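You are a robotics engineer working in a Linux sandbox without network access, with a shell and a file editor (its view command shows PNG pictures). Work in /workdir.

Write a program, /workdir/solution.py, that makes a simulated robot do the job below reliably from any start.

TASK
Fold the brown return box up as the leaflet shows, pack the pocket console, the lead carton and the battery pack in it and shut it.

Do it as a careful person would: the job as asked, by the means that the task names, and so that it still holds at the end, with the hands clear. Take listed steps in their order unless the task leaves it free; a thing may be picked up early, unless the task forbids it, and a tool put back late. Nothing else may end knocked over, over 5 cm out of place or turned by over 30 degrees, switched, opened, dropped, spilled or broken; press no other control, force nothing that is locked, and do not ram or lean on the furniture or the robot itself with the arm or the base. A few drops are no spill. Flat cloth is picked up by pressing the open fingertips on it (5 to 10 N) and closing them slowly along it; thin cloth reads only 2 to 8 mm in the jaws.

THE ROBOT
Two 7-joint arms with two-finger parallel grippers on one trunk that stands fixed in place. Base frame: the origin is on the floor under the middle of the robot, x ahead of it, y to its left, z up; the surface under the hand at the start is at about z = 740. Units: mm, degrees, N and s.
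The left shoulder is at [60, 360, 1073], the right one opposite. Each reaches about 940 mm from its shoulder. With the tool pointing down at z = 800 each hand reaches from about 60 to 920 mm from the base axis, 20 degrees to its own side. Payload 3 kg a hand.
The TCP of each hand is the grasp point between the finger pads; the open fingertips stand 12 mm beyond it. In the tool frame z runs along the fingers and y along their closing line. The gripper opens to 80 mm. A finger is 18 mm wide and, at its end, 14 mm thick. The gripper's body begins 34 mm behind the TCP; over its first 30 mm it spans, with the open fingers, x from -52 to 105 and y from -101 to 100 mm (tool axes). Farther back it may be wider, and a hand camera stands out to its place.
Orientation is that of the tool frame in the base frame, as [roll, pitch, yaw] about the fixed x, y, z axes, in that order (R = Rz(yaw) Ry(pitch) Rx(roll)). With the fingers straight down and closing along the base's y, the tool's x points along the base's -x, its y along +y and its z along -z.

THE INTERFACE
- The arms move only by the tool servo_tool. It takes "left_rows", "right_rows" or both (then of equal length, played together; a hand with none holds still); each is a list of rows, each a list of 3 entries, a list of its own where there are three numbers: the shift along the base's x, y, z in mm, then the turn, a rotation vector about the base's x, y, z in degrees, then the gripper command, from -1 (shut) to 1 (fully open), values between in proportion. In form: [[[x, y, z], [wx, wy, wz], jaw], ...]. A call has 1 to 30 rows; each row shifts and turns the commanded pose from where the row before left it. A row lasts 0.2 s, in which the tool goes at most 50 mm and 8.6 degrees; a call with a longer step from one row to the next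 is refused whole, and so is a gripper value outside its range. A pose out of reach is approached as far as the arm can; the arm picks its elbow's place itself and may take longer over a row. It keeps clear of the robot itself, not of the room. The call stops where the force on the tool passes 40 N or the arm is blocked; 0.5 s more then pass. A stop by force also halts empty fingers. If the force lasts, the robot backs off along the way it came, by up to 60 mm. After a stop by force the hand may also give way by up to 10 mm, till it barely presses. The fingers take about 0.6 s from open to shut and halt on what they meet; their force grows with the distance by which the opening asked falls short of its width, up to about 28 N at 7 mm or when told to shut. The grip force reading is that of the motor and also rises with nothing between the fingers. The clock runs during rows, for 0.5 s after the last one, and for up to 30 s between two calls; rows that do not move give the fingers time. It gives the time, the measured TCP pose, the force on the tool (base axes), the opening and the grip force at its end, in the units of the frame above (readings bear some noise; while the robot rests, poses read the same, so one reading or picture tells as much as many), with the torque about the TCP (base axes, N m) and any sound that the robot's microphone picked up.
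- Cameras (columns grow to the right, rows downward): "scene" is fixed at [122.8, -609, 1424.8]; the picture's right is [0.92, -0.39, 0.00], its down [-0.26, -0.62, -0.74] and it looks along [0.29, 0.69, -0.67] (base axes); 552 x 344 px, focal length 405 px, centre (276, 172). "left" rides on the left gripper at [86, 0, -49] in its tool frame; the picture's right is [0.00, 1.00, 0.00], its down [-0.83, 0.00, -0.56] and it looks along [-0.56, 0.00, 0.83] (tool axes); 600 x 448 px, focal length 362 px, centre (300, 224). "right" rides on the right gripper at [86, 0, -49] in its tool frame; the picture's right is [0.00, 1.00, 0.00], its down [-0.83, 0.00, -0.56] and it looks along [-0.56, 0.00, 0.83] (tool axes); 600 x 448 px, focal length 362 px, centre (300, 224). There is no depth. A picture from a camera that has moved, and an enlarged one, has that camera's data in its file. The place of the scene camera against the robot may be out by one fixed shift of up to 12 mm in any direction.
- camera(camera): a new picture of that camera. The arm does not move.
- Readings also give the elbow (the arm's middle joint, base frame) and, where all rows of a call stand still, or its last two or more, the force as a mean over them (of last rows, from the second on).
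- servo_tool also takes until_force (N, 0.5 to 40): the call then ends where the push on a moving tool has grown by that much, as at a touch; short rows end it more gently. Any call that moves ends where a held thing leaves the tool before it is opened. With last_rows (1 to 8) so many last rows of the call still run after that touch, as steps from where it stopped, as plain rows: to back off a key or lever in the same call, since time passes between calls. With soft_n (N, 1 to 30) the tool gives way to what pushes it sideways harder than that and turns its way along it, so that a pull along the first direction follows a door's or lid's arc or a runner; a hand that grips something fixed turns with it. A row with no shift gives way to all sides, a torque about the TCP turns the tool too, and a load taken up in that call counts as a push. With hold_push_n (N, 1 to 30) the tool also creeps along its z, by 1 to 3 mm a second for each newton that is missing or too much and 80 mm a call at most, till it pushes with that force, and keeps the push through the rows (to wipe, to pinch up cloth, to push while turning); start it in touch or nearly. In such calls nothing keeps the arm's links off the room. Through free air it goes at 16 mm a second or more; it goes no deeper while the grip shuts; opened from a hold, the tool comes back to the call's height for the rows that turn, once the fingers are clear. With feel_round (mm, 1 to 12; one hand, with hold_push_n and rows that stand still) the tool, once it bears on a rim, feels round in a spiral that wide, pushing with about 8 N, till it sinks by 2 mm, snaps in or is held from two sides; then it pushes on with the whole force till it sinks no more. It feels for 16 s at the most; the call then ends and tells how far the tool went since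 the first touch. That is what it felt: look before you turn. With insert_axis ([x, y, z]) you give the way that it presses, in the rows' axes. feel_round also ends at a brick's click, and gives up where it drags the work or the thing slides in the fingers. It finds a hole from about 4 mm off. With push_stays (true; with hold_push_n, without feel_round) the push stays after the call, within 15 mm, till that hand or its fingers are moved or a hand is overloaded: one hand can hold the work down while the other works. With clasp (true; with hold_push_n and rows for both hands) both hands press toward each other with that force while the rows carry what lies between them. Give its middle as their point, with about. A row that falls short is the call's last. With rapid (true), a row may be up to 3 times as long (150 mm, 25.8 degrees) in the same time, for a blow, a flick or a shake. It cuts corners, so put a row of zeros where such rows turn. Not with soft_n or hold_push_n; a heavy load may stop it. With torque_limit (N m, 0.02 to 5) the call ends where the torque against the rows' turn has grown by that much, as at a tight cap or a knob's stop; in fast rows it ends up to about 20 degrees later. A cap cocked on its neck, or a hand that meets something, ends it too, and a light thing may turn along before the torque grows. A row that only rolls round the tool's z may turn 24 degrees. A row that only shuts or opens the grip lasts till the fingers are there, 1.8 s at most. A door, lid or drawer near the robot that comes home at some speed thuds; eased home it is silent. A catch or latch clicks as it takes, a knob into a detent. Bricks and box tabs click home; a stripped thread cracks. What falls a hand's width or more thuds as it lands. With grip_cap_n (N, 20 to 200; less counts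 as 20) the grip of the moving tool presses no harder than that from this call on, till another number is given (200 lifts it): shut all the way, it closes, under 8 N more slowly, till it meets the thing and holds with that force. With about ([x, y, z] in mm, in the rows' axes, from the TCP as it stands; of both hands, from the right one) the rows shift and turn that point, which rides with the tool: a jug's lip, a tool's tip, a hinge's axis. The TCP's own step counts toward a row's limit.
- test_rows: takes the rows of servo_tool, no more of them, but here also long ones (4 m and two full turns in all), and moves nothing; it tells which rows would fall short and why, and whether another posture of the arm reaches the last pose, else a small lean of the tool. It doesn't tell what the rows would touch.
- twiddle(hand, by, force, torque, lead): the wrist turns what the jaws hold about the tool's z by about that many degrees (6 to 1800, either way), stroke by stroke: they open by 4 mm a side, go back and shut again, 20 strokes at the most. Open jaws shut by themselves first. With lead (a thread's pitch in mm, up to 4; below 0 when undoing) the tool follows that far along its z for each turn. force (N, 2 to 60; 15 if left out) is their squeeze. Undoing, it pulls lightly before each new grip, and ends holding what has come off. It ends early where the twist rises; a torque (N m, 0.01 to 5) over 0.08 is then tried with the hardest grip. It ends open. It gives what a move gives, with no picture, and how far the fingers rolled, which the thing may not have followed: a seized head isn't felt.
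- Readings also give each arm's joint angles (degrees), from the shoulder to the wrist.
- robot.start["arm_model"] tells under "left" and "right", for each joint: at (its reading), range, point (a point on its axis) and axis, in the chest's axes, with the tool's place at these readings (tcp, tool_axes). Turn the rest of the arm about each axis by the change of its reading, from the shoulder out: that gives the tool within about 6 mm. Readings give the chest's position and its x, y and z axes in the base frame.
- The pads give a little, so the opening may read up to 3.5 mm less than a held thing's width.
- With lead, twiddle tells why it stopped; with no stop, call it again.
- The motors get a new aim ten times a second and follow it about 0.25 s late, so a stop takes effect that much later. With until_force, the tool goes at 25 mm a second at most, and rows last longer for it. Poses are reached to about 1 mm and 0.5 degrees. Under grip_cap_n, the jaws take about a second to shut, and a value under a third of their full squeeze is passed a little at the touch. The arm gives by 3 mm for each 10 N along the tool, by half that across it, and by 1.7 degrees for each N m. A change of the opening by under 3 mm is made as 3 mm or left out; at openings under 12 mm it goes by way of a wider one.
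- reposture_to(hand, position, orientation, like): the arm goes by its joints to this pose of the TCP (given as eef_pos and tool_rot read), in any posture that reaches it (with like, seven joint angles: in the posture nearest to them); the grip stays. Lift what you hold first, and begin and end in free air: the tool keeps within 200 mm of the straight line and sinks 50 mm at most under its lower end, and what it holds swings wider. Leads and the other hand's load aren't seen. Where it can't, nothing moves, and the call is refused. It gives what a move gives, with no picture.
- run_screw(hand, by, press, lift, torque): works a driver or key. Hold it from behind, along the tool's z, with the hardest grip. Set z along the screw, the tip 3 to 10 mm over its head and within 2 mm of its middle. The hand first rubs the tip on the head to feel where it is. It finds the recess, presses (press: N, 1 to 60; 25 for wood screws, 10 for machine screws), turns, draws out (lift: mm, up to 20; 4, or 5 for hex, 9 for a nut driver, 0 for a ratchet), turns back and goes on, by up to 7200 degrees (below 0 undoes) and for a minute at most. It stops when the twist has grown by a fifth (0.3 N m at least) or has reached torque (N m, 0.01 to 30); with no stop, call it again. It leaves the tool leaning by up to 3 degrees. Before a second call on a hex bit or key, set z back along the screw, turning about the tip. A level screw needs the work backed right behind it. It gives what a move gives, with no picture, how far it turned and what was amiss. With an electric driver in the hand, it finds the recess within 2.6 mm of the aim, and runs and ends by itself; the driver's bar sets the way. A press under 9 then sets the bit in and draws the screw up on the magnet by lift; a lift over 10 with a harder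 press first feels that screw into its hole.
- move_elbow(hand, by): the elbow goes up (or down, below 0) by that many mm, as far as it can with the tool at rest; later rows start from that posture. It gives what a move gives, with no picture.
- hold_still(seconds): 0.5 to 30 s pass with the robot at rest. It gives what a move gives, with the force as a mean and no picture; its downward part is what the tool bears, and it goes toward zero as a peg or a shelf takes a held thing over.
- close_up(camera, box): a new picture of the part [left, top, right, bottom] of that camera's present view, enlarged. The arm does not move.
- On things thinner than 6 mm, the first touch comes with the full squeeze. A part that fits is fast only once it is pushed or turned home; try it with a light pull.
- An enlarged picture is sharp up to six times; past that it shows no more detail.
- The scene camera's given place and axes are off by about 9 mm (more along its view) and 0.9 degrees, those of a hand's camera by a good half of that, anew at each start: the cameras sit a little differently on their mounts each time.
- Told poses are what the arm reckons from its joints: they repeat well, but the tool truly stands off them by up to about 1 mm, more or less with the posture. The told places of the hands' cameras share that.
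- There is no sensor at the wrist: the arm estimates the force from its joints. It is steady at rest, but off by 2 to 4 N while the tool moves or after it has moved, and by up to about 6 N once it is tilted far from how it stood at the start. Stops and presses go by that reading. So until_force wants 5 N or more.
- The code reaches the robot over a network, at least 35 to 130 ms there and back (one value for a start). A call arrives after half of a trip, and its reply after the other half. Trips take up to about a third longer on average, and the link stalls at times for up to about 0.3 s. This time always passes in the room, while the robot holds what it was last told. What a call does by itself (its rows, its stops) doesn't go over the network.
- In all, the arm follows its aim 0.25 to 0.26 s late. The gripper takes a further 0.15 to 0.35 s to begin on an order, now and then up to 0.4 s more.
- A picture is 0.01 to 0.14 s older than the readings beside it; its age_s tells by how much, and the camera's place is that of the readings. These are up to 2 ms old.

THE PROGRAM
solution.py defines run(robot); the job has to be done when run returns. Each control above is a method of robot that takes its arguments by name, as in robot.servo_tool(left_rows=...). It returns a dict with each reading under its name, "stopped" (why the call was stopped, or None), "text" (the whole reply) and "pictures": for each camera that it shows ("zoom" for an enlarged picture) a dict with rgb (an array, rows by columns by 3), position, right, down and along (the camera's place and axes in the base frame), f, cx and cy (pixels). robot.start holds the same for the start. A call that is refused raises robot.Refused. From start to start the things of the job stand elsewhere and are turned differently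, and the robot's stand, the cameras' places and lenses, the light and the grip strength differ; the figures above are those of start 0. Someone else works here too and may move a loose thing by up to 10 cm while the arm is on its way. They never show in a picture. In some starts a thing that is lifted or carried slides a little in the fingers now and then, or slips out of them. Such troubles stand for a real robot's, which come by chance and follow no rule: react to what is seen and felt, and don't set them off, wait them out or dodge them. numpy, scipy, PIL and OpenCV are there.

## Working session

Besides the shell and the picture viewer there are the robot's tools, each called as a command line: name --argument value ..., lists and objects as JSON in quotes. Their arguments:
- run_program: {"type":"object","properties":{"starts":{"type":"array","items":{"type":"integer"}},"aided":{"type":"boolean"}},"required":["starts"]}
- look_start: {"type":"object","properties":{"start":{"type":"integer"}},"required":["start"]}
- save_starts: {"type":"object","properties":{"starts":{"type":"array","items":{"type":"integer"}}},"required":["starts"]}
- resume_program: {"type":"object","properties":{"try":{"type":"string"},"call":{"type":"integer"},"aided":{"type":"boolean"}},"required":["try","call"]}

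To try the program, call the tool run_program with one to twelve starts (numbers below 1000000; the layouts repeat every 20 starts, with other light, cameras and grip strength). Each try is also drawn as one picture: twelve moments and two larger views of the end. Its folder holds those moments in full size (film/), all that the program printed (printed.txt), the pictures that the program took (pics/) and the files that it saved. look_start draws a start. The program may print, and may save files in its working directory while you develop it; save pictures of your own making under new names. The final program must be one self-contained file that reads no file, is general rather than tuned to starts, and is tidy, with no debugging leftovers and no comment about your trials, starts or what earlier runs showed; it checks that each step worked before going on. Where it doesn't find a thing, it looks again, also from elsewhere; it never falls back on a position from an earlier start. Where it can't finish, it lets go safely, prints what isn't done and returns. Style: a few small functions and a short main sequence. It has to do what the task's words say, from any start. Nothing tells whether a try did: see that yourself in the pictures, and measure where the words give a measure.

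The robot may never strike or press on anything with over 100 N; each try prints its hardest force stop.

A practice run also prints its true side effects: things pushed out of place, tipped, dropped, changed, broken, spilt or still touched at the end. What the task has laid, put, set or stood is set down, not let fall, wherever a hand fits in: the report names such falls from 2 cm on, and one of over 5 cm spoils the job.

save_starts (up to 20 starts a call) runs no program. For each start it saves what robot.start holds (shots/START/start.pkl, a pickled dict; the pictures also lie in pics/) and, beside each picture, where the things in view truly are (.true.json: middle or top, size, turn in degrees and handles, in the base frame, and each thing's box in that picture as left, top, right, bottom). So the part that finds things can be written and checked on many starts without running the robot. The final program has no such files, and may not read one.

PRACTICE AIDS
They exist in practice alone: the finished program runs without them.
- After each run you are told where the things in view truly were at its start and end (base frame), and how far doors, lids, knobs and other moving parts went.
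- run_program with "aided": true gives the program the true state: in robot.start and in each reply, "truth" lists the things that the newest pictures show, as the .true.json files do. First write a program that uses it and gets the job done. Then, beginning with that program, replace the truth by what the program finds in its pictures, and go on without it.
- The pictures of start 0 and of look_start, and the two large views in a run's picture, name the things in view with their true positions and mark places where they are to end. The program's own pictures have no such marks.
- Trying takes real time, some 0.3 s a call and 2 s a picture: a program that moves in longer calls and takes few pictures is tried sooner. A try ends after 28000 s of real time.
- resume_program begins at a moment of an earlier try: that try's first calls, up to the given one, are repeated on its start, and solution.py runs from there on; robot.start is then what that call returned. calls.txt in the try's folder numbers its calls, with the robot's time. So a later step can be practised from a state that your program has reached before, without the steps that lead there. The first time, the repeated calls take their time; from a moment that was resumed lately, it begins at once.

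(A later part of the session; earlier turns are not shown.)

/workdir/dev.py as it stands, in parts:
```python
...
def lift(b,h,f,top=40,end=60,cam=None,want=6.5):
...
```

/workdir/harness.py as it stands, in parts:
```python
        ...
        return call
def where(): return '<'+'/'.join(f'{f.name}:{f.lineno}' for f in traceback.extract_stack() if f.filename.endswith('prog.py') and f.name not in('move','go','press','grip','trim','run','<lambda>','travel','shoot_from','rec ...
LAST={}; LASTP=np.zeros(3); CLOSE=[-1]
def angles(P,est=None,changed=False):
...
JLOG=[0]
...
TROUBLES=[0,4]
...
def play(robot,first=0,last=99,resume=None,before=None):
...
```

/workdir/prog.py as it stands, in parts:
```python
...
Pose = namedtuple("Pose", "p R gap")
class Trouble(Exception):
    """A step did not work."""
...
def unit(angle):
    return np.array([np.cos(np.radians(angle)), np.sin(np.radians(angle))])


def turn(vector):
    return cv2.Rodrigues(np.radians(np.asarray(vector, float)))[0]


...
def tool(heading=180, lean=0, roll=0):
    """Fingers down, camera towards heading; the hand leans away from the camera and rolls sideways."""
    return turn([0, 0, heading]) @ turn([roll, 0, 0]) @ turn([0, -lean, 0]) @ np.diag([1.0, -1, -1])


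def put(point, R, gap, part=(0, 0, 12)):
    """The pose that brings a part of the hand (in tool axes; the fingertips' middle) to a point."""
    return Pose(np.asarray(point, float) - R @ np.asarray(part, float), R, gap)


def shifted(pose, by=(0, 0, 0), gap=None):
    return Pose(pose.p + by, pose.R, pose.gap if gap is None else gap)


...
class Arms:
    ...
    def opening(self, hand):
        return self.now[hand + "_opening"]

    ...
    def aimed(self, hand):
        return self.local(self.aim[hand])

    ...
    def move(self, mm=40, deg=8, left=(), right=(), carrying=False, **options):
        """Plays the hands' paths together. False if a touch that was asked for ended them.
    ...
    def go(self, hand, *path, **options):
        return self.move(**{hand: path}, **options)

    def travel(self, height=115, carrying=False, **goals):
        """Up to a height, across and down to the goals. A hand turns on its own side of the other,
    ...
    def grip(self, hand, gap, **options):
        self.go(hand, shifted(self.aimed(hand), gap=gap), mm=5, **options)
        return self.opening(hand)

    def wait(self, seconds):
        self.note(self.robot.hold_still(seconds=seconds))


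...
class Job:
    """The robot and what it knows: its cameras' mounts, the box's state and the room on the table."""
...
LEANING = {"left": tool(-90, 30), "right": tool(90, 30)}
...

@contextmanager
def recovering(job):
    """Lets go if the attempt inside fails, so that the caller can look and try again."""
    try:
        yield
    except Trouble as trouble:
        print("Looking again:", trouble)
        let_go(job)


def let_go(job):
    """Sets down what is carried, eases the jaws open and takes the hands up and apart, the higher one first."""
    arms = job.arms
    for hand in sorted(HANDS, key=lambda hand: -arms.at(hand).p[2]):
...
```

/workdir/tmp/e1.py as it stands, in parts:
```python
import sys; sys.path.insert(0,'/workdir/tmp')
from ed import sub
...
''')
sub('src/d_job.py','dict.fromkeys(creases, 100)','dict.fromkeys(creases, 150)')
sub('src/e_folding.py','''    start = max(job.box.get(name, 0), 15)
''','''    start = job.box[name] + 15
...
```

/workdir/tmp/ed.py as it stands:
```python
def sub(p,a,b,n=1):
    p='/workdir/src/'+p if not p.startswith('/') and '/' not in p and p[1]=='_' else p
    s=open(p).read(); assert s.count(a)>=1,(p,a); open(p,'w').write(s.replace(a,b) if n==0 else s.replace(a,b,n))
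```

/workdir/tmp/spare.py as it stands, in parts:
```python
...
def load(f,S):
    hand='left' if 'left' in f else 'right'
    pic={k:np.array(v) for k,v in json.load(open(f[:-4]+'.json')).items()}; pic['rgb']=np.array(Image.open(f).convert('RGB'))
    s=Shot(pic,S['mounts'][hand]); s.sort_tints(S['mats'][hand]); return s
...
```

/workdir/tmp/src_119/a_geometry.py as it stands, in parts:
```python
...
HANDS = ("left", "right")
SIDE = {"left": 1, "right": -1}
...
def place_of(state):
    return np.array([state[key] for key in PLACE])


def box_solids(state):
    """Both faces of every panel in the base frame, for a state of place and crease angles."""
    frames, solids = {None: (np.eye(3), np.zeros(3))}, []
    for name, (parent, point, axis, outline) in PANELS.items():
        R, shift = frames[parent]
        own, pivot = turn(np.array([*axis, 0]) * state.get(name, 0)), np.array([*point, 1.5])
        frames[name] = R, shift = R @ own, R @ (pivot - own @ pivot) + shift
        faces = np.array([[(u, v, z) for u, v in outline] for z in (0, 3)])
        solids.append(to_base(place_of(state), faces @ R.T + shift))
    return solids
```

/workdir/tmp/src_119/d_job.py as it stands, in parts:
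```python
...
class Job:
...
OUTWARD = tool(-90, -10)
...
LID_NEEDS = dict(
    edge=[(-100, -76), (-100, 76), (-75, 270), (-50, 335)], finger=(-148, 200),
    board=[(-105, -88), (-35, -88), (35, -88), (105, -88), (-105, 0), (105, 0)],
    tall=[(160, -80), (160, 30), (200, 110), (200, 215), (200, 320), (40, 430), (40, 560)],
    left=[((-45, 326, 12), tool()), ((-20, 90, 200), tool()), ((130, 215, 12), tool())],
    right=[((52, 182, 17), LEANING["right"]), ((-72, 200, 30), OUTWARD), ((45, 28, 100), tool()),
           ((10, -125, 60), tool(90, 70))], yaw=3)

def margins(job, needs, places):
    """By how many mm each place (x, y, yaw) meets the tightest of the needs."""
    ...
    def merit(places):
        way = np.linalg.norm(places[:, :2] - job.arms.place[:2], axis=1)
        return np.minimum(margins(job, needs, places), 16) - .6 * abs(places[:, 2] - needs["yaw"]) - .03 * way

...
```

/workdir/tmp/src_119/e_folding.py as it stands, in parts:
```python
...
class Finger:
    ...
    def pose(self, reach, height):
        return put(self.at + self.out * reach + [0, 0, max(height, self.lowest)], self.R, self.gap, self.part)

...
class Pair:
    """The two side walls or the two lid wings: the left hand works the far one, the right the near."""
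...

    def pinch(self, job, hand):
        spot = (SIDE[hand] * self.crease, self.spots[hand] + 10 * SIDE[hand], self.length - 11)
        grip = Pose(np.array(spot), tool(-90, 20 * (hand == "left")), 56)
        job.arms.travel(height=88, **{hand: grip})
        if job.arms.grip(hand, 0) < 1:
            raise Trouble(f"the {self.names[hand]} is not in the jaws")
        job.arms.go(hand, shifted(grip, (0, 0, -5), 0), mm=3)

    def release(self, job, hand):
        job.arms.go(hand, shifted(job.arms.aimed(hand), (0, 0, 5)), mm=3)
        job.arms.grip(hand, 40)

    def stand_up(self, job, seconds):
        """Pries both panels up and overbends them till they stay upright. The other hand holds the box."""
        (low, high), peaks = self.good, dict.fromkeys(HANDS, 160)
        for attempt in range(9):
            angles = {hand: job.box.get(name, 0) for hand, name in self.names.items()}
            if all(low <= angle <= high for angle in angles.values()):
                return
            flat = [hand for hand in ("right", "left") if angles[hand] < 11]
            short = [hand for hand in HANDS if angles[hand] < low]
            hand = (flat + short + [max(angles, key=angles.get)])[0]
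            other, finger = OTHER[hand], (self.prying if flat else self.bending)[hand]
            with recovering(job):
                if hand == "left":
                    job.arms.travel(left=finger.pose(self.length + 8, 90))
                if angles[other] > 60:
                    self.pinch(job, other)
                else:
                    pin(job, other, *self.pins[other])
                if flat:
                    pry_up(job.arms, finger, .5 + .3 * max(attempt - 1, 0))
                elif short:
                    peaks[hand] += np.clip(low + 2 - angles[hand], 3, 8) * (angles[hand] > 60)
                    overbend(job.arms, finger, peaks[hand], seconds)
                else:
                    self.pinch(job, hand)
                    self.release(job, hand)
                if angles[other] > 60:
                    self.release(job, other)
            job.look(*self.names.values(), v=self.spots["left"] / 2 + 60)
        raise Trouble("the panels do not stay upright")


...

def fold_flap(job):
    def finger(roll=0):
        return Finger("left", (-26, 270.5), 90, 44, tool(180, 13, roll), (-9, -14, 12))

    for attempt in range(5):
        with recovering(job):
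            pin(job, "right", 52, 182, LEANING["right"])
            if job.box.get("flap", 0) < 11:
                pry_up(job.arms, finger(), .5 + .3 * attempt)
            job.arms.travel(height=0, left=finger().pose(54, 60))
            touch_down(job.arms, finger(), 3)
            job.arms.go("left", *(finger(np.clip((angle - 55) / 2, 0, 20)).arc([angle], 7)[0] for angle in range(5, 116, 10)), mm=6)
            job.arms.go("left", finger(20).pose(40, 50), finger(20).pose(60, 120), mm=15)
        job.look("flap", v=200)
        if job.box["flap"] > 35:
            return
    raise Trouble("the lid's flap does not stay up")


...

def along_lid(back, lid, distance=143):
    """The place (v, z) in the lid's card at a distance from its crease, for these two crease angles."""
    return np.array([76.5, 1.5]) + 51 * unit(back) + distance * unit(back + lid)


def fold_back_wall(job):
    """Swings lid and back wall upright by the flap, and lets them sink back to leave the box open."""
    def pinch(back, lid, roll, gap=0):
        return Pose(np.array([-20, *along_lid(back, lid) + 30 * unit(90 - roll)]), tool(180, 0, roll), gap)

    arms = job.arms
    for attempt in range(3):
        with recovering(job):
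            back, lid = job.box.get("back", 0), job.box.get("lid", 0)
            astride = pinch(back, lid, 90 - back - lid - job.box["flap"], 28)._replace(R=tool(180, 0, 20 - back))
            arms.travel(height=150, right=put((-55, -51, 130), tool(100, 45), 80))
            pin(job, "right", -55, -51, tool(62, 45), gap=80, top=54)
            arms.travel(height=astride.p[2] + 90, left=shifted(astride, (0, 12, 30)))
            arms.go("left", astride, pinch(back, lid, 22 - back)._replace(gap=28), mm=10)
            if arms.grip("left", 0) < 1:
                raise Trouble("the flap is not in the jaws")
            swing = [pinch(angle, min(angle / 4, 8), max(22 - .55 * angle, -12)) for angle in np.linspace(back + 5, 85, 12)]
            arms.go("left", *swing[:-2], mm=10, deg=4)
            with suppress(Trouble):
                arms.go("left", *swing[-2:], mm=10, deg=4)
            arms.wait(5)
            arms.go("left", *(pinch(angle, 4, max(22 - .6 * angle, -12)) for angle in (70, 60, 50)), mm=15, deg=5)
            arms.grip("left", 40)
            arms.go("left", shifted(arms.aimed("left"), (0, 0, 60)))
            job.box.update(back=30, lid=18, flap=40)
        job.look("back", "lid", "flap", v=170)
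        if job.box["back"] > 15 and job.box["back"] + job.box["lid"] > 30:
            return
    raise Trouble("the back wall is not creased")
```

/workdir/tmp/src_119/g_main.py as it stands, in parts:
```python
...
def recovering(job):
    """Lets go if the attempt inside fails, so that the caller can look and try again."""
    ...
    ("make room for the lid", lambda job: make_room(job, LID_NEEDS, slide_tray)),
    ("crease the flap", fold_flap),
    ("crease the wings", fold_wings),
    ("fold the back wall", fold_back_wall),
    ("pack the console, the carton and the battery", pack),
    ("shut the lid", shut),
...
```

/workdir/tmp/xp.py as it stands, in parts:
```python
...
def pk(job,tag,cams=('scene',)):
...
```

```bash
cd /workdir; cat > tmp/e2.py <<'EOF'
import sys; sys.path.insert(0,'/workdir/tmp')
from ed import sub
s=open('/workdir/src/e_folding.py').read()
i=s.index('def fold_flap(job):')
s=s[:i]+'''def along_lid(back, lid, distance=143):
    """The place (v, z) in the lid's card at a distance from its crease, for these two crease angles."""
    return np.array([76.5, 1.5]) + 51 * unit(back) + distance * unit(back + lid)


def round_flap(back, lid, roll, gap=0, off=0):
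    """The left hand with its fingers round the flap, or so far off it."""
    return Pose(np.array([-20, *along_lid(back, lid) + (30 + off) * unit(90 - roll)]), tool(180, 0, roll), gap)


def tipped(pose, tilt):
    """A pose on the box, as the box is tipped over its front edge."""
    R, edge = turn([tilt, 0, 0]), np.array([0, -78, 0])
    return Pose(edge + R @ (pose.p - edge), R @ pose.R, pose.gap)


def take_flap(job):
    """Tips the box by its front wall, so that the lid leaves the table, and takes the flap with the left hand."""
    arms, hold = job.arms, Pose(np.array([0, -73, 30]), tool(), 0)
    back, lid, flap = (job.box.get(name, 0) for name in ("back", "lid", "flap"))
    roll = min(90 - back - lid - flap, 76)
    arms.travel(right=shifted(hold, gap=40))
    if arms.grip("right", 0) < 5:
        raise Trouble("the front wall is not in the jaws")
    arms.go("right", tipped(hold, 8), tipped(hold, 16), mm=10, deg=3)
    arms.travel(height=200, left=tipped(round_flap(back, lid, roll, 70, 50), 16))
    arms.go("left", tipped(round_flap(back, lid, roll, 70), 16), mm=15)
    arms.grip("left", 0)
    stages = np.linspace((16, back, lid, roll), (0, 30, 3, 55), 9)
    arms.move(left=[tipped(round_flap(*stage), tilt) for tilt, *stage in stages], right=[tipped(hold, tilt) for tilt, *_ in stages])
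    return hold


def fold_back_wall_and_flap(job):
    """Swings the back wall upright by the flap, then folds the flap over while laying the lid back on the table."""
    def swing(start, end, count):
        job.arms.go("left", *(round_flap(*stage) for stage in np.linspace(start, end, count)), mm=15, deg=4)
        if job.arms.opening("left") < 1:
            raise Trouble("the flap is not in the jaws")

    for attempt in range(4):
        with recovering(job):
            hold = take_flap(job)
            job.arms.go("right", hold._replace(R=tool(180, 0, 6)), deg=2)
            swing((30, 3, 55), (90, 10, 28), 10)
            swing((90, 10, 28), (30, 8, 52), 8)
            job.arms.go("right", hold, deg=2)
            swing((30, 8, 52), (0, 0, -26), 10)
            swing((0, 0, -26), (0, 0, 22), 5)
            job.arms.wait(4)
            job.arms.grip("left", 40)
            job.arms.grip("right", 40)
        job.look("back", "lid", "flap", v=200)
        if job.box["flap"] > 35 and job.box["back"] + job.box["lid"] < 15:
            return
    raise Trouble("the back wall and the flap are not creased")


def fold_wings(job):
    pins = {"left": (50, 232, tool(-90, 20), 30), "right": (-45, 180, tool(90, 40), 50)}
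    far_tip = turn([0, 2.5, 0]) @ LEANING["left"], (-9, -32, 12), 64
    Pair("wing", 91.5, 44, {"left": 222, "right": 187}, pins, far_tip, good=(84, 97)).stand_up(job, 6, "lid")


def raise_lid(job):
    """Swings lid and back wall upright by the flap, and lets them sink back to leave the box open."""
    arms = job.arms
    for attempt in range(3):
        with recovering(job):
            back, lid = job.box["back"], job.box["lid"]
            astride = round_flap(back, lid, 90 - back - lid - job.box["flap"], 28)._replace(R=tool(180, 0, 20 - back))
            arms.travel(height=150, right=put((-55, -51, 130), tool(100, 45), 80))
            pin(job, "right", -55, -51, tool(62, 45), gap=80, top=54)
            arms.travel(height=astride.p[2] + 90, left=shifted(astride, (0, 12, 30)))
            arms.go("left", astride, round_flap(back, lid, 22 - back, 28), mm=10)
            if arms.grip("left", 0) < 1:
                raise Trouble("the flap is not in the jaws")
            swing = [round_flap(angle, min(angle / 4, 8), max(22 - .55 * angle, -12)) for angle in np.linspace(back + 5, 85, 12)]
            arms.go("left", *swing[:-2], mm=10, deg=4)
            with suppress(Trouble):
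                arms.go("left", *swing[-2:], mm=10, deg=4)
            arms.wait(5)
            arms.go("left", *(round_flap(angle, 4, max(22 - .6 * angle, -12)) for angle in (70, 60, 50)), mm=15, deg=5)
            arms.grip("left", 40)
            arms.go("left", shifted(arms.aimed("left"), (0, 0, 60)))
            job.box.update(back=30, lid=18, flap=40)
        job.look("back", "lid", "flap", v=170)
        if job.box["back"] > 15 and job.box["back"] + job.box["lid"] > 30:
            return
    raise Trouble("the lid does not stay up")


'''
open('/workdir/src/e_folding.py','w').write(s)
sub('src/e_folding.py','def stand_up(self, job, seconds):','def stand_up(self, job, seconds, *parents):')
sub('src/e_folding.py','job.look(*self.names.values(), v=','job.look(*parents, *self.names.values(), v=')
sub('src/g_main.py','''    ("crease the flap", fold_flap),
    ("crease the wings", fold_wings),
    ("fold the back wall", fold_back_wall),
''','''    ("fold the back wall and the flap", fold_back_wall_and_flap),
    ("fold the wings", fold_wings),
    ("raise the lid", raise_lid),
''')
EOF
python3 tmp/e2.py; ./build.sh; tail -c 300 src/e_folding.py | cat -A | tail -4; grep -n "fold_flap\|fold_back_wall" harness.py | cut -c1-60
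sed -i "s/f.name in('fold_ear','fold_back_wall','fold_flap')/f.name in('fold_ear','fold_back_wall_and_flap')/" harness.py
cat > solution.py <<'EOF'
import sys; sys.path.insert(0,'/workdir/tmp')
from xp import *
import prog
def run(robot):
    TROUBLES[1]=3; JLOG[0]=0
    def before(job):
        for m in ('go','grip','wait','move'):
            def wrap(f):
                def g(self,*a,**k):
                    r=f(self,*a,**k); fr=sys._getframe(1)
                    if fr.f_code.co_name in ('swing','take_flap','fold_back_wall_and_flap'): pk(job,f'{fr.f_lineno}')
                    return r
                return g
            setattr(Arms,m,wrap(getattr(Arms,m)))
        lk=Job.look
        def look(job,*a,**k):
            r=lk(job,*a,**k); pk(job,str({k:round(job.box.get(k,0),1) for k in('back','lid','flap')}),('scene','left')); return r
        Job.look=look
        p=prog.pin
        def pin(job,*a,**k): p(job,*a,**k); pk(job,'pin')
        prog.pin=pin
    play(robot,6,9,resume='118_start69',before=before)
EOF
```

```text
            return$
    raise Trouble("the lid does not stay up")$
$
$
46:def where(): return '<'+'/'.join(f'{f.name}:{f.lineno}' f
```

resume_program --try "118_start69" --call 229 --aided true

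```text
start 69: the program ran to its end; ended at 800 s after 178 calls; force stops 0; side effects: none; picture: runs/127_start69/film.png
truly, at the start (base frame, mm): brown return box middle [436.0, 158.0, 741.0], turned 14.0 degrees; pocket console middle [562.0, -94.0, 757.0], turned 165.0 degrees; brown return box inside top [435.0, 160.0, 743.0], turned 14.0 degrees; lead carton middle [534.0, -179.0, 758.0], turned 158.0 degrees; battery pack middle [507.0, -260.0, 756.0], turned 168.0 degrees; order board middle [537.0, -170.0, 744.0], turned 162.0 degrees; yellow cloth middle [799.0, -264.0, 766.0], its own corners [[800.0, -282.0, 741.0], [791.0, -158.0, 741.0], [777.0, -343.0, 755.0], [820.0, -377.0, 741.0]], 20% lying open; brown return box inner wall middle [475.0, 4.0, 741.0], turned to 0.0 degrees (shut 90.0, open 0.0); brown return box right side middle [554.0, 188.0, 741.0], turned to -0.0 degrees (shut 90.0, open 0.0); brown return box back wall middle [411.0, 257.0, 741.0], turned to -0.0 degrees (shut 90.0, open 0.0); brown return box right back ear middle [529.0, 287.0, 741.0], turned to 0.0 degrees (shut 90.0, open 0.0); brown return box wall top middle [468.0, 31.0, 741.0], turned to -0.0 degrees (shut 90.0, open 0.0); brown return box front wall middle [461.0, 59.0, 741.0], turned to -0.0 degrees (shut 90.0, open 0.0); brown return box right front ear middle [579.0, 89.0, 741.0], turned to -0.0 degrees (shut 90.0, open 0.0); red power lead middle [626.0, -474.0, 743.0]; brown return box left side middle [317.0, 128.0, 741.0], turned to -0.0 degrees (shut 90.0, open 0.0)
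truly, at the end (base frame, mm): brown return box middle [485.0, 130.0, 741.0], turned 6.0 degrees; pocket console middle [562.0, -94.0, 757.0], turned 165.0 degrees; brown return box inside top [485.0, 131.0, 743.0], turned 6.0 degrees; lead carton middle [534.0, -179.0, 758.0], turned 158.0 degrees; battery pack middle [507.0, -260.0, 756.0], turned 168.0 degrees; brown return box lid flap middle [461.0, 364.0, 879.0], turned to 39.0 degrees (shut 90.0, open 0.0); brown return box wall top middle [492.0, 56.0, 793.0], turned to 89.4 degrees (shut 90.0, open 0.0); brown return box inner wall middle [492.0, 60.0, 767.0], turned to 89.8 degrees (shut 90.0, open 0.0); brown return box front wall middle [492.0, 53.0, 767.0], turned to 89.4 degrees (shut 90.0, open 0.0); brown return box left front ear middle [425.0, 50.0, 767.0], turned to 89.6 degrees (shut 90.0, open 0.0); brown return box lid middle [467.0, 305.0, 813.0], turned to 7.3 degrees (shut 90.0, open 0.0); brown return box left lid wing middle [377.0, 286.0, 830.0], turned to 90.3 degrees (shut 90.0, open 0.0); brown return box right lid wing middle [560.0, 304.0, 830.0], turned to 89.7 degrees (shut 90.0, open 0.0); brown return box left side middle [388.0, 120.0, 767.0], turned to 89.5 degrees (shut 90.0, open 0.0); brown return box right side middle [581.0, 139.0, 767.0], turned to 89.2 degrees (shut 90.0, open 0.0); brown return box left back ear middle [409.0, 198.0, 767.0], turned to 84.4 degrees (shut 90.0, open 0.0)
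truly, parts that move: brown return box inner wall turns from 90 (shut) to 0 (open) degrees: 0 at the start, 0 to 90 on the way, 89.8 at the end; brown return box right side turns from 90 (shut) to 0 (open) degrees: -0 at the start, -0 to 89.7 on the way, 89.2 at the end; brown return box back wall turns from 90 (shut) to 0 (open) degrees: -0 at the start, -1.7 to 84.7 on the way, 31.5 at the end; brown return box right back ear turns from 90 (shut) to 0 (open) degrees: 0 at the start, 0 to 83.9 on the way, 83.7 at the end; brown return box wall top turns from 90 (shut) to 0 (open) degrees: -0 at the start, -0 to 92.5 on the way, 89.4 at the end; brown return box front wall turns from 90 (shut) to 0 (open) degrees: -0 at the start, -0 to 90.5 on the way, 89.4 at the end; brown return box right front ear turns from 90 (shut) to 0 (open) degrees: -0 at the start, -0 to 89.6 on the way, 89.6 at the end; brown return box left side turns from 90 (shut) to 0 (open) degrees: -0 at the start, -0 to 89.7 on the way, 89.5 at the end
```

```bash
cd /workdir; ./l 170 70
```

```text
/workdir/runs/127_start69
== 6 fold the back wall and the flap from call 230
#234 956 r:(0,-73,30) F(1,-1,1) o9 base(-1,-0,2) yaw-0 back~-1 lid=-0 back=0
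#236 958 r:(-0,-81,30) F(-0,2,-2) o10 base(-2,-3,22) yaw-0 back~-2 lid=-1 back=-2 flap=0
#239 960 l:(-20,283,112) F(-1,-1,-1) o70 r:(-0,-81,30) F(0,1,-1) o10 base(-2,-3,22) yaw-0 back~-3 lid=-1 flap=0 nw=0 fw=0
#241 961 l:(-20,283,113) F(-1,-1,-2) o3 r:(-0,-81,30) F(0,2,-1) o10 base(-2,-3,21) yaw-0 back~1 lid=2 flap=12 nw=0 fw=0
#243 963 l:(-20,266,123) F(-1,2,-1) o3 r:(-0,-73,30) F(1,-4,-1) o10 base(-2,1,3) yaw-0 back~19 lid=15 flap=0 nw=0 fw=0
#245 977 l:(-20,265,122) F(-1,-2,-3) o3 r:(0,-72,30) F(1,0,2) o10 base(-2,1,2) yaw1 back~20 lid=14 flap=-1 nw=0 fw=0
#247 970 l:(-20,66,220) F(-1,1,-0) o3 r:(-0,-72,30) F(1,-1,2) o10 base(-3,-0,2) yaw-0 back~83 lid=17 back=85 flap=-39 nw=0 fw=0
#249 970 l:(-20,258,134) F(-1,-2,-0) o3 r:(-0,-73,31) F(2,-0,2) o10 base(-2,-0,2) yaw-0 back~27 lid=10 flap=-1 nw=0 fw=0
#251 980 l:(-20,258,134) F(-1,-1,-1) o3 r:(-0,-73,30) F(3,0,-1) o10 base(-2,-0,2) yaw-0 back~27 lid=10 flap=-1 nw=0 fw=0
#253 970 l:(-19,257,30) F(-2,-1,4) o3 r:(-0,-73,30) F(-1,3,-2) o9 base(-2,1,2) yaw-0 back~-1 lid=0 back=0 flap=115 nw=0 fw=0
#255 970 l:(-20,283,31) F(-2,-1,4) o3 r:(-0,-73,30) F(-0,-1,-2) o10 base(-2,1,2) yaw-0 back~-1 lid=0 flap=67 nw=0 fw=0
#257 983 l:(-20,283,31) F(-2,-1,4) o3 r:(-0,-73,30) F(-0,0,-2) o10 base(-2,1,2) yaw-0 back~-1 lid=-0 flap=67 nw=0 fw=0
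#259 984 l:(-20,283,32) F(-2,-0,-1) o40 r:(-0,-73,30) F(-1,-1,-2) o10 base(-2,1,2) yaw-0 back~2 lid=3 flap=58 nw=0 fw=0
#261 985 l:(-20,283,32) F(-2,-0,-1) o40 r:(0,-73,30) F(-1,-1,-2) o41 base(-2,1,1) yaw-0 back~4 lid=4 flap=58 nw=0 fw=0
#268 (481,133,4) ns=90 fs=89 front=89 top=89 inner=90 back=3 lid=4 flap=58
#270 {'back': np.float64(4.0), 'lid': np.float64(2.5), 'flap': np.float64(59.7)} r:(-17,-37,230) F(1,-2,-1) o0 base(-1,1,1) yaw-1 back~4 lid=4 back=3 flap=58
== 7 fold the wings from call 270
#275 pin l:(51,228,17) F(-10,-1,21) o30 r:(-18,-62,230) F(0,-1,-0) o0 base(-1,1,11) yaw-1 back~-18 lid=2 back=3 flap=58 nw=0 fw=0
#292 nw=32
#294 {'back': np.float64(4.0), 'lid': np.float64(4.0), 'flap': np.float64(59.7)} r:(-20,-66,230) F(-1,1,-2) o0 base(-1,-0,1) yaw0 back~5 lid=4 flap=58 nw=32
#304 pin l:(104,219,107) F(-2,-0,-1) o79 r:(-45,179,18) F(-6,-4,19) o51 base(-1,1,12) yaw0 back~-19 lid=2 back=4 flap=58 nw=32 fw=0
#322 back=6 fw=34
#324 {'back': np.float64(4.0), 'lid': np.float64(5.7), 'flap': np.float64(59.7)} r:(-19,-66,230) F(1,0,-0) o0 base(-0,1,1) yaw-0 back~6 lid=4 flap=58 nw=32
#333 pin l:(112,220,106) F(-1,-1,-1) o64 r:(-46,179,18) F(-4,-7,20) o50 base(-1,2,14) yaw-0 back~-23 lid=2 back=6 flap=58 nw=32 fw=34
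#346 fw=93
#348 {'back': np.float64(4.0), 'lid': np.float64(7.7), 'flap': np.float64(59.7)} r:(-19,-66,231) F(1,1,0) o0 base(-0,1,1) yaw-1 back~7 lid=4 flap=58 fw=93
#364 nw=100 fw=89
#366 {'back': np.float64(4.0), 'lid': np.float64(6.6), 'flap': np.float64(59.7)} r:(-19,-63,230) F(1,1,2) o0  flap=58 nw=100 fw=89
#381 nw=90
#383 {'back': np.float64(4.0), 'lid': np.float64(6.0), 'flap': np.float64(59.7)} r:(-19,-64,230) F(1,1,0) o0  flap=58 nw=90 fw=90
== 8 raise the lid from call 383
#390 pin r:(-56,-53,68) F(-3,-2,21) o80  back=6 flap=58 nw=90
#405 back=32 lid=7 flap=39
#407 {'back': np.float64(29.8), 'lid': np.float64(8.5), 'flap': np.float64(41.2)} r:(-18,-66,230) F(-1,1,-2) o0 base(-1,1,1) yaw0 back~32 lid=7 flap=39 nw=90 fw=90
== 9 end at call 407
```

```bash
cd /workdir; cat > tmp/e3.py <<'EOF'
import sys; sys.path.insert(0,'/workdir/tmp')
from ed import sub
sub('src/e_folding.py','''    def pinch(self, job, hand):
        spot = (SIDE[hand] * self.crease, self.spots[hand] + 10 * SIDE[hand], self.length - 11)
        grip = Pose(np.array(spot), tool(-90, 20 * (hand == "left")), 56)
        job.arms.travel(height=88, **{hand: grip})
        if job.arms.grip(hand, 0) < 1:
            raise Trouble(f"the {self.names[hand]} is not in the jaws")
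        job.arms.go(hand, shifted(grip, (0, 0, -5), 0), mm=3)

    def release(self, job, hand):
        job.arms.go(hand, shifted(job.arms.aimed(hand), (0, 0, 5)), mm=3)
        job.arms.grip(hand, 40)
''','''    @contextmanager
    def pinched(self, job, hand, lift=0):
        """Holds an upright panel square, and the box down by it; its crease may stand off the table by lift."""
        spot = (SIDE[hand] * self.crease, self.spots[hand] + 10 * SIDE[hand], self.length - 11 + lift)
        grip = Pose(np.array(spot), tool(-90, 20 * (hand == "left")), 0)
        job.arms.travel(height=88 + lift, **{hand: shifted(grip, gap=56)})
        if job.arms.grip(hand, 0) < 1:
            raise Trouble(f"the {self.names[hand]} is not in the jaws")
        job.arms.go(hand, shifted(grip, (0, 0, -5 - lift)), mm=3)
        yield
        job.arms.go(hand, grip, mm=3)
        job.arms.grip(hand, 40)
''') if 0 else None
sub('src/e_folding.py','''    def pinch(self, job, hand):
        spot = (SIDE[hand] * self.crease, self.spots[hand] + 10 * SIDE[hand], self.length - 11)
        grip = Pose(np.array(spot), tool(-90, 20 * (hand == "left")), 56)
        job.arms.travel(height=88, **{hand: grip})
        if job.arms.grip(hand, 0) < 1:
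            raise Trouble(f"the {self.names[hand]} is not in the jaws")
        job.arms.go(hand, shifted(grip, (0, 0, -5), 0), mm=3)

    def release(self, job, hand):
        job.arms.go(hand, shifted(job.arms.aimed(hand), (0, 0, 5)), mm=3)
        job.arms.grip(hand, 40)
''','''    def pinch(self, job, hand, lift=0):
        """Holds an upright panel square and presses it down; its crease may stand off the table by lift."""
        spot = (SIDE[hand] * self.crease, self.spots[hand] + 10 * SIDE[hand], self.length - 11 + lift)
        grip = Pose(np.array(spot), tool(-90, 20 * (hand == "left")), 56)
        job.arms.travel(height=88 + lift, **{hand: grip})
        if job.arms.grip(hand, 0) < 1:
            raise Trouble(f"the {self.names[hand]} is not in the jaws")
        job.arms.go(hand, shifted(grip, (0, 0, -5 - lift), 0), mm=3)

    def release(self, job, hand, lift=0):
        job.arms.go(hand, shifted(job.arms.aimed(hand), (0, 0, 5 + lift)), mm=3)
        job.arms.grip(hand, 40)
''')
sub('src/e_folding.py','''            with recovering(job):
                if hand == "left":
                    job.arms.travel(left=finger.pose(self.length + 8, 90))
                if angles[other] > 60:
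                    self.pinch(job, other)
''','''            lift = along_lid(job.box.get("back", 0), job.box.get("lid", 0), self.spots[other] - 127.5)[1] - 1.5
            with recovering(job):
                if hand == "left":
                    job.arms.travel(left=finger.pose(self.length + 8, 90 + lift))
                if angles[other] > 60:
                    self.pinch(job, other, lift)
''')
sub('src/e_folding.py','''                if angles[other] > 60:
                    self.release(job, other)
''','''                if angles[other] > 60:
                    self.release(job, other, lift)
''')
sub('src/e_folding.py','stand_up(job, 6, "lid")','stand_up(job, 6, "back")')
s=open('/workdir/src/e_folding.py').read()
i=s.index('def along_lid'); j=s.index('def round_flap'); f=s[i:j]
open('/workdir/src/e_folding.py','w').write(s[:i]+s[j:])
sub('src/a_geometry.py','def box_solids(state):',f+'def box_solids(state):')
sub('src/d_job.py','left=[((-45, 326, 12), tool()), ((-20, 90, 200), tool()), ((130, 215, 12), tool())],',
 'left=[((-20, 330, 150), tool(180, 0, 60)), ((-20, 257, 30), tool(180, 0, -26)), ((-20, 90, 200), tool()),\n          ((130, 215, 12), tool())],')
sub('src/d_job.py','right=[((52, 182, 17), LEANING["right"]), ((-72, 200, 30), OUTWARD), ((45, 28, 100), tool()),\n           ((10, -125, 60), tool(90, 70))], yaw=3)',
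 'right=[((52, 182, 17), LEANING["right"]), ((-72, 200, 30), OUTWARD), ((45, 28, 100), tool()),\n           ((10, -125, 60), tool(90, 70))], yaw=3)')
EOF
python3 tmp/e3.py; ./build.sh
cat > tmp/t_room.py <<'EOF'
import sys,glob,pickle,types; sys.path.insert(0,'/workdir')
import prog; from prog import *
import importlib.util
sp=importlib.util.spec_from_file_location('old','/workdir/tmp/good_119.py'); old=importlib.util.module_from_spec(sp); sp.loader.exec_module(old)
places = np.mgrid[380:660:6, -40:300:6, -15:13:3].reshape(3, -1).T.astype(float)
seen={}
for d in sorted(glob.glob('/workdir/runs/1[01]*/job5.pkl')): seen[int(d.split('start')[1].split('/')[0])%20]=d
for k,d in sorted(seen.items()):
    S=pickle.load(open(d,'rb')); job=Job.__new__(Job); job.room=S['room']; st=S['start']
    job.arms=types.SimpleNamespace(shoulders={h:np.add(st['arm_model'][h]['point'][0],st['chest position']) for h in HANDS}); out=[]
    nr=dict(LID_NEEDS,right=LID_NEEDS['right'][1:])
    for needs in (old.LID_NEEDS,LID_NEEDS,nr):
        m=margins(job,needs,places); merit=np.minimum(m,16)-.6*abs(places[:,2]-3)-.03*np.linalg.norm(places[:,:2]-place_of(S['box'])[:2],axis=1); i=merit.argmax()
        out.append(f'{places[i].astype(int)} m{m[i]:.0f}')
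    print(k,*out,sep=' | ')
EOF
python3 tmp/t_room.py
python3 - <<'EOF'
s=open('/workdir/solution.py').read()
s=s.replace("('swing','take_flap','fold_back_wall_and_flap')","('pinch','release','swing_lid_over','tuck_flap')").replace('play(robot,6,9','play(robot,6,99')
open('/workdir/solution.py','w').write(s)
EOF
```

```text
0 | [434 164   3] m18 | [434 164   3] m18 | [434 164   3] m18
1 | [482  38   3] m17 | [428  38   3] m21 | [428  38   3] m21
2 | [470 146   3] m16 | [470 146   3] m16 | [482 158   3] m18
3 | [560  80   3] m8 | [560  80   3] m8 | [566 110   3] m17
4 | [434 170   3] m17 | [434 170   3] m17 | [434 182   3] m17
5 | [458  68   3] m16 | [458  68   3] m16 | [458  68   3] m16
6 | [506  56   3] m41 | [506  56   3] m41 | [506  56   3] m41
7 | [524  98   3] m19 | [524  98   3] m19 | [530 134   3] m17
8 | [464 146   3] m17 | [464 146   3] m17 | [494 146   3] m16
9 | [482 134   3] m17 | [482 134   3] m17 | [482 158   3] m17
10 | [518  80   3] m36 | [518  80   3] m36 | [518  80   3] m44
11 | [524  98   3] m19 | [524  98   3] m19 | [530 134   3] m17
12 | [434 170   3] m17 | [434 170   3] m17 | [434 182   3] m16
13 | [434 170   3] m17 | [434 170   3] m17 | [434 182   3] m17
14 | [428 -16   3] m14 | [380  32   3] m18 | [380  32   3] m18
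15 | [494 128   3] m16 | [494 128   3] m16 | [506 146   3] m18
16 | [458 116   3] m16 | [458 116   3] m16 | [458 116   3] m16
17 | [428  44   3] m9 | [380  68   3] m17 | [380  68   3] m17
18 | [524  98   3] m19 | [524  98   3] m19 | [530 134   3] m17
19 | [482 134   3] m17 | [482 134   3] m17 | [494 152   3] m18
```

resume_program --try "118_start69" --call 229 --aided true

```text
start 69: the program ran to its end; ended at 1098 s after 339 calls; force stops 0; side effects: none; picture: runs/128_start69/film.png
truly, at the start (base frame, mm): brown return box middle [436.0, 158.0, 741.0], turned 14.0 degrees; pocket console middle [562.0, -94.0, 757.0], turned 165.0 degrees; brown return box inside top [435.0, 160.0, 743.0], turned 14.0 degrees; lead carton middle [534.0, -179.0, 758.0], turned 158.0 degrees; battery pack middle [507.0, -260.0, 756.0], turned 168.0 degrees; order board middle [537.0, -170.0, 744.0], turned 162.0 degrees; yellow cloth middle [799.0, -264.0, 766.0], its own corners [[800.0, -282.0, 741.0], [791.0, -158.0, 741.0], [777.0, -343.0, 755.0], [820.0, -377.0, 741.0]], 20% lying open; brown return box inner wall middle [475.0, 4.0, 741.0], turned to 0.0 degrees (shut 90.0, open 0.0); brown return box right side middle [554.0, 188.0, 741.0], turned to -0.0 degrees (shut 90.0, open 0.0); brown return box back wall middle [411.0, 257.0, 741.0], turned to -0.0 degrees (shut 90.0, open 0.0); brown return box right back ear middle [529.0, 287.0, 741.0], turned to 0.0 degrees (shut 90.0, open 0.0); brown return box wall top middle [468.0, 31.0, 741.0], turned to -0.0 degrees (shut 90.0, open 0.0); brown return box front wall middle [461.0, 59.0, 741.0], turned to -0.0 degrees (shut 90.0, open 0.0); brown return box right front ear middle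 [579.0, 89.0, 741.0], turned to -0.0 degrees (shut 90.0, open 0.0); red power lead middle [626.0, -474.0, 743.0]; brown return box left side middle [317.0, 128.0, 741.0], turned to -0.0 degrees (shut 90.0, open 0.0)
truly, at the end (base frame, mm): brown return box wall top middle [499.0, 23.0, 793.0], turned to 89.7 degrees (shut 90.0, open 0.0); brown return box lid middle [491.0, 103.0, 791.0], turned to 93.6 degrees (shut 90.0, open 0.0); order board middle [537.0, -170.0, 744.0], turned 162.0 degrees; brown return box front wall middle [500.0, 20.0, 767.0], turned to 89.4 degrees (shut 90.0, open 0.0); brown return box inner wall middle [499.0, 27.0, 767.0], turned to 89.5 degrees (shut 90.0, open 0.0); brown return box lid flap middle [499.0, 31.0, 768.0], turned to 86.1 degrees (shut 90.0, open 0.0); brown return box back wall middle [483.0, 173.0, 767.0], turned to 87.6 degrees (shut 90.0, open 0.0); brown return box left lid wing middle [402.0, 91.0, 771.0], turned to 95.9 degrees (shut 90.0, open 0.0); brown return box right lid wing middle [583.0, 110.0, 771.0], turned to 87.9 degrees (shut 90.0, open 0.0); brown return box left side middle [395.0, 86.0, 767.0], turned to 89.5 degrees (shut 90.0, open 0.0); brown return box right side middle [588.0, 106.0, 767.0], turned to 89.5 degrees (shut 90.0, open 0.0); yellow cloth middle [799.0, -264.0, 766.0], its own corners [[800.0, -282.0, 741.0], [791.0, -158.0, 741.0], [777.0, -343.0, 755.0], [820.0, -377.0, 741.0]], 20% lying open; box leaflet middle [866.0, 178.0, 873.0], turned -86.0 degrees; red power lead middle [626.0, -474.0, 743.0]
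truly, parts that move: brown return box inner wall turns from 90 (shut) to 0 (open) degrees: 0 at the start, 0 to 90.1 on the way, 89.5 at the end; brown return box right side turns from 90 (shut) to 0 (open) degrees: -0 at the start, -0 to 89.7 on the way, 89.5 at the end; brown return box back wall turns from 90 (shut) to 0 (open) degrees: -0 at the start, -1.7 to 90.5 on the way, 87.6 at the end; brown return box right back ear turns from 90 (shut) to 0 (open) degrees: 0 at the start, 0 to 90 on the way, 89.6 at the end; brown return box wall top turns from 90 (shut) to 0 (open) degrees: -0 at the start, -0 to 92.4 on the way, 89.7 at the end; brown return box front wall turns from 90 (shut) to 0 (open) degrees: -0 at the start, -0 to 90.5 on the way, 89.4 at the end; brown return box right front ear turns from 90 (shut) to 0 (open) degrees: -0 at the start, -0 to 89.6 on the way, 89.6 at the end; brown return box left side turns from 90 (shut) to 0 (open) degrees: -0 at the start, -0 to 89.7 on the way, 89.5 at the end
```

```bash
cd /workdir; ./l 250 90 | sed 's/np.float64//g' | grep -v "{'back" | cut -c1-150
```

```text
/workdir/runs/128_start69
== 6 fold the back wall and the flap from call 230
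#254 (481,133,3) ns=90 fs=89 front=89 top=89 inner=90 back=3 lid=3 flap=58
== 7 fold the wings from call 256
#261 pin l:(50,228,17) F(-8,-1,22) o30 r:(-19,-63,230) F(0,-1,-1) o0 base(-1,1,11) yaw-0 back~-18 lid=2 back=3 flap=58 nw=0 fw=0
#279 nw=32
#290 pin l:(104,220,119) F(-1,-1,-0) o79 r:(-45,179,18) F(-4,-6,21) o50 base(-0,1,13) yaw-0 back~-21 lid=2 back=4 flap=58 nw=32 fw=0
#307 back=6 fw=33(30)
#317 pin l:(112,220,122) F(-1,-0,-1) o64 r:(-44,179,18) F(-3,-6,20) o50 base(-0,1,14) yaw0 back~-23 lid=2 back=6 flap=58 nw=32 fw=33
#329 fw=94
#335 756 l:(92,231,57) F(-1,0,-1) o3 r:(-18,-66,230) F(2,1,-1) o0 base(-0,-0,2) yaw-0 back~6 lid=4 back=7 flap=58 nw=32 fw=90
#337 758 l:(92,232,30) F(-1,2,2) o3 r:(-18,-66,230) F(2,1,-1) o0 base(0,-6,15) yaw-0 back~-24 lid=2 back=7 flap=58 nw=32 fw=90
#346 761 l:(92,231,57) F(-2,-0,-1) o3 r:(-136,194,113) F(-0,1,-1) o0 base(-1,-7,29) yaw-0 back~-40 lid=2 back=7 flap=58 nw=92 fw=81
#348 762 l:(92,231,57) F(-2,-0,-1) o40 r:(-136,194,113) F(-0,1,-1) o0 base(0,-8,1) yaw-0 back~9 lid=5 back=8 flap=58 nw=92 fw=82
#352 (485,124,4) nw=92 fw=82
#359 756 l:(112,221,126) F(-2,-1,-1) o64 r:(-92,177,53) F(1,1,-2) o3 base(-1,0,2) yaw-0 back~7 lid=5 back=8 flap=58 nw=90 fw=82
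#361 758 l:(112,221,127) F(-2,-1,-1) o64 r:(-91,179,33) F(1,3,10) o3 base(2,-5,16) yaw-0 back~-26 lid=2 back=8 flap=58 nw=90 fw=82
#370 761 l:(91,220,116) F(-2,-1,-2) o64 r:(-92,177,52) F(1,1,-2) o3 base(1,-7,26) yaw-0 back~-37 lid=2 back=8 flap=58 nw=84 fw=97
#372 762 l:(91,220,116) F(-2,-1,-2) o64 r:(-91,177,52) F(1,1,-2) o40 base(1,-9,1) yaw1 back~10 lid=5 back=10 flap=58 nw=84 fw=97
#376 (488,114,5) nw=84 fw=97
#383 756 l:(112,220,129) F(-1,-1,-1) o64 r:(-91,178,56) F(1,1,-2) o3 base(1,2,2) yaw0 back~8 lid=5 back=10 flap=58 nw=90 fw=97
#385 758 l:(112,220,129) F(-1,-1,-1) o64 r:(-91,178,33) F(-0,1,12) o3 base(1,-6,17) yaw0 back~-27 lid=2 back=8 flap=58 nw=90 fw=97
#388 756 l:(92,232,34) F(1,-0,-0) o3 r:(-91,178,33) F(-1,1,12) o3 base(1,-6,18) yaw0 back~-29 lid=2 back=8 flap=58 nw=90 fw=91
#390 758 l:(93,232,33) F(-1,-2,11) o3 r:(-91,178,33) F(-0,2,11) o3 base(1,-6,17) yaw0 back~-27 lid=2 back=8 flap=58 nw=90 fw=90
#392 761 l:(92,232,34) F(2,-0,-1) o3 r:(-91,178,33) F(-2,1,12) o3 base(1,-6,18) yaw0 back~-29 lid=2 back=8 flap=58 nw=90 fw=90
#394 762 l:(92,232,33) F(-2,-0,-1) o40 r:(-91,178,33) F(-1,1,13) o3 base(1,-6,17) yaw0 back~-27 lid=2 back=8 flap=58 nw=90 fw=90
#396 761 l:(92,232,33) F(-2,-0,-1) o40 r:(-92,177,55) F(1,2,-3) o3 base(2,-8,29) yaw0 back~-41 lid=2 back=8 flap=58 nw=83 fw=90
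#398 762 l:(92,232,33) F(-2,-0,-1) o40 r:(-91,177,55) F(1,2,-3) o40 base(2,-10,5) yaw1 back~-3 lid=3 back=5 flap=58 nw=83 fw=90
#404 (492,103,6) fw=90
#410 756 l:(91,231,52) F(-2,-0,-1) o3 r:(-22,-58,230) F(-0,1,-2) o0 base(-1,1,2) yaw0 back~4 lid=4 back=5 flap=58 nw=83 fw=90
#412 758 l:(92,233,30) F(-3,1,6) o3 r:(-22,-58,230) F(-0,1,-2) o0 base(-0,-3,14) yaw0 back~-23 lid=2 back=6 flap=58 nw=83 fw=90
#422 761 l:(91,232,52) F(-2,-0,-1) o3 r:(-136,193,113) F(-0,-1,-3) o0 base(-2,-4,24) yaw0 back~-33 lid=2 back=6 flap=58 nw=97 fw=84
#424 762 l:(91,232,52) F(-2,-0,-1) o40 r:(-136,193,113) F(-0,-1,-3) o0 base(-1,-6,1) yaw0 back~8 lid=4 back=8 flap=58 nw=97 fw=84
#428 nw=97 fw=84
== 8 raise the lid from call 430
#438 pin r:(-56,-52,68) F(-6,-1,21) o80  back=8 flap=58
#453 back=32 lid=7 flap=38
== 9 pack the console, the carton and the battery from call 455
#459 
#479 
#499 
#518 
== 10 shut the lid from call 520
#527 pin r:(12,-80,66) F(-1,-0,20) o60  back=32 flap=38
#535 1184 l:(-9,243,90) F(-1,-2,-2) o0 r:(12,-80,66) F(1,0,21) o60 base(-0,0,1) yaw-0 back~32 lid=7 back=32 flap=38 nw=97 fw=84
#537 1185 l:(-10,123,166) F(-1,-1,-2) o0 r:(12,-79,66) F(0,0,21) o60 base(-0,0,1) yaw-0 back~71 lid=14 back=71 flap=38 nw=97 fw=84
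#539 1186 l:(-10,132,94) F(-1,-2,-0) o80 r:(12,-80,66) F(-1,0,22) o60 base(-0,0,1) yaw-0 back~70 lid=14 back=70 flap=38 nw=97 fw=84
#541 1187 l:(-9,76,85) F(-2,1,-1) o80 r:(12,-79,66) F(-1,0,22) o60 base(-0,0,2) yaw-0 back~90 lid=24 back=90 nw=97 fw=84
#543 1188 l:(-9,52,74) F(-1,2,1) o80 r:(12,-79,66) F(-1,0,21) o60 base(-0,0,1) yaw-0 back~90 lid=62 back=90 flap=38 nw=97
#545 1195 l:(-9,52,74) F(-1,1,1) o80 r:(10,-81,74) F(-0,1,-0) o60 base(-0,0,1) yaw-0 back~91 lid=62 back=90 flap=38 nw=97
#547 1196 l:(-9,52,74) F(-2,1,2) o80 r:(9,-113,127) F(-2,-2,-1) o60 base(-0,0,1) yaw-0 back~91 lid=62 back=90 flap=38 nw=97 fw=87
#549 1197 l:(-9,53,74) F(-2,2,0) o80 r:(10,-73,88) F(-2,-6,-0) o60 base(-0,0,1) yaw-0 back~88 lid=65 back=88 flap=101 nw=97
#551 1199 l:(-9,50,72) F(-1,3,0) o80 r:(10,-75,80) F(-2,-4,1) o60 base(-0,0,1) yaw-0 back~88 lid=70 back=88 flap=101 nw=97
#553 1199 l:(-9,48,70) F(-1,3,1) o80 r:(10,-77,72) F(-0,-3,1) o60 base(-0,0,1) yaw-0 back~88 lid=75 back=88 flap=98 nw=97
#555 1199 l:(-9,46,68) F(-2,3,3) o80 r:(10,-79,70) F(-0,-1,0) o60 base(-0,0,1) yaw-0 back~88 lid=78 back=88 flap=95 nw=97
#557 1200 l:(-10,46,68) F(-1,2,2) o80 r:(10,-124,90) F(-0,1,-1) o60 base(-0,-1,1) yaw-0 back~87 lid=79 back=88 flap=95 nw=97
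#566 back=88 lid=94(108) fw=88 flap=86
== 11 end at call 568
```

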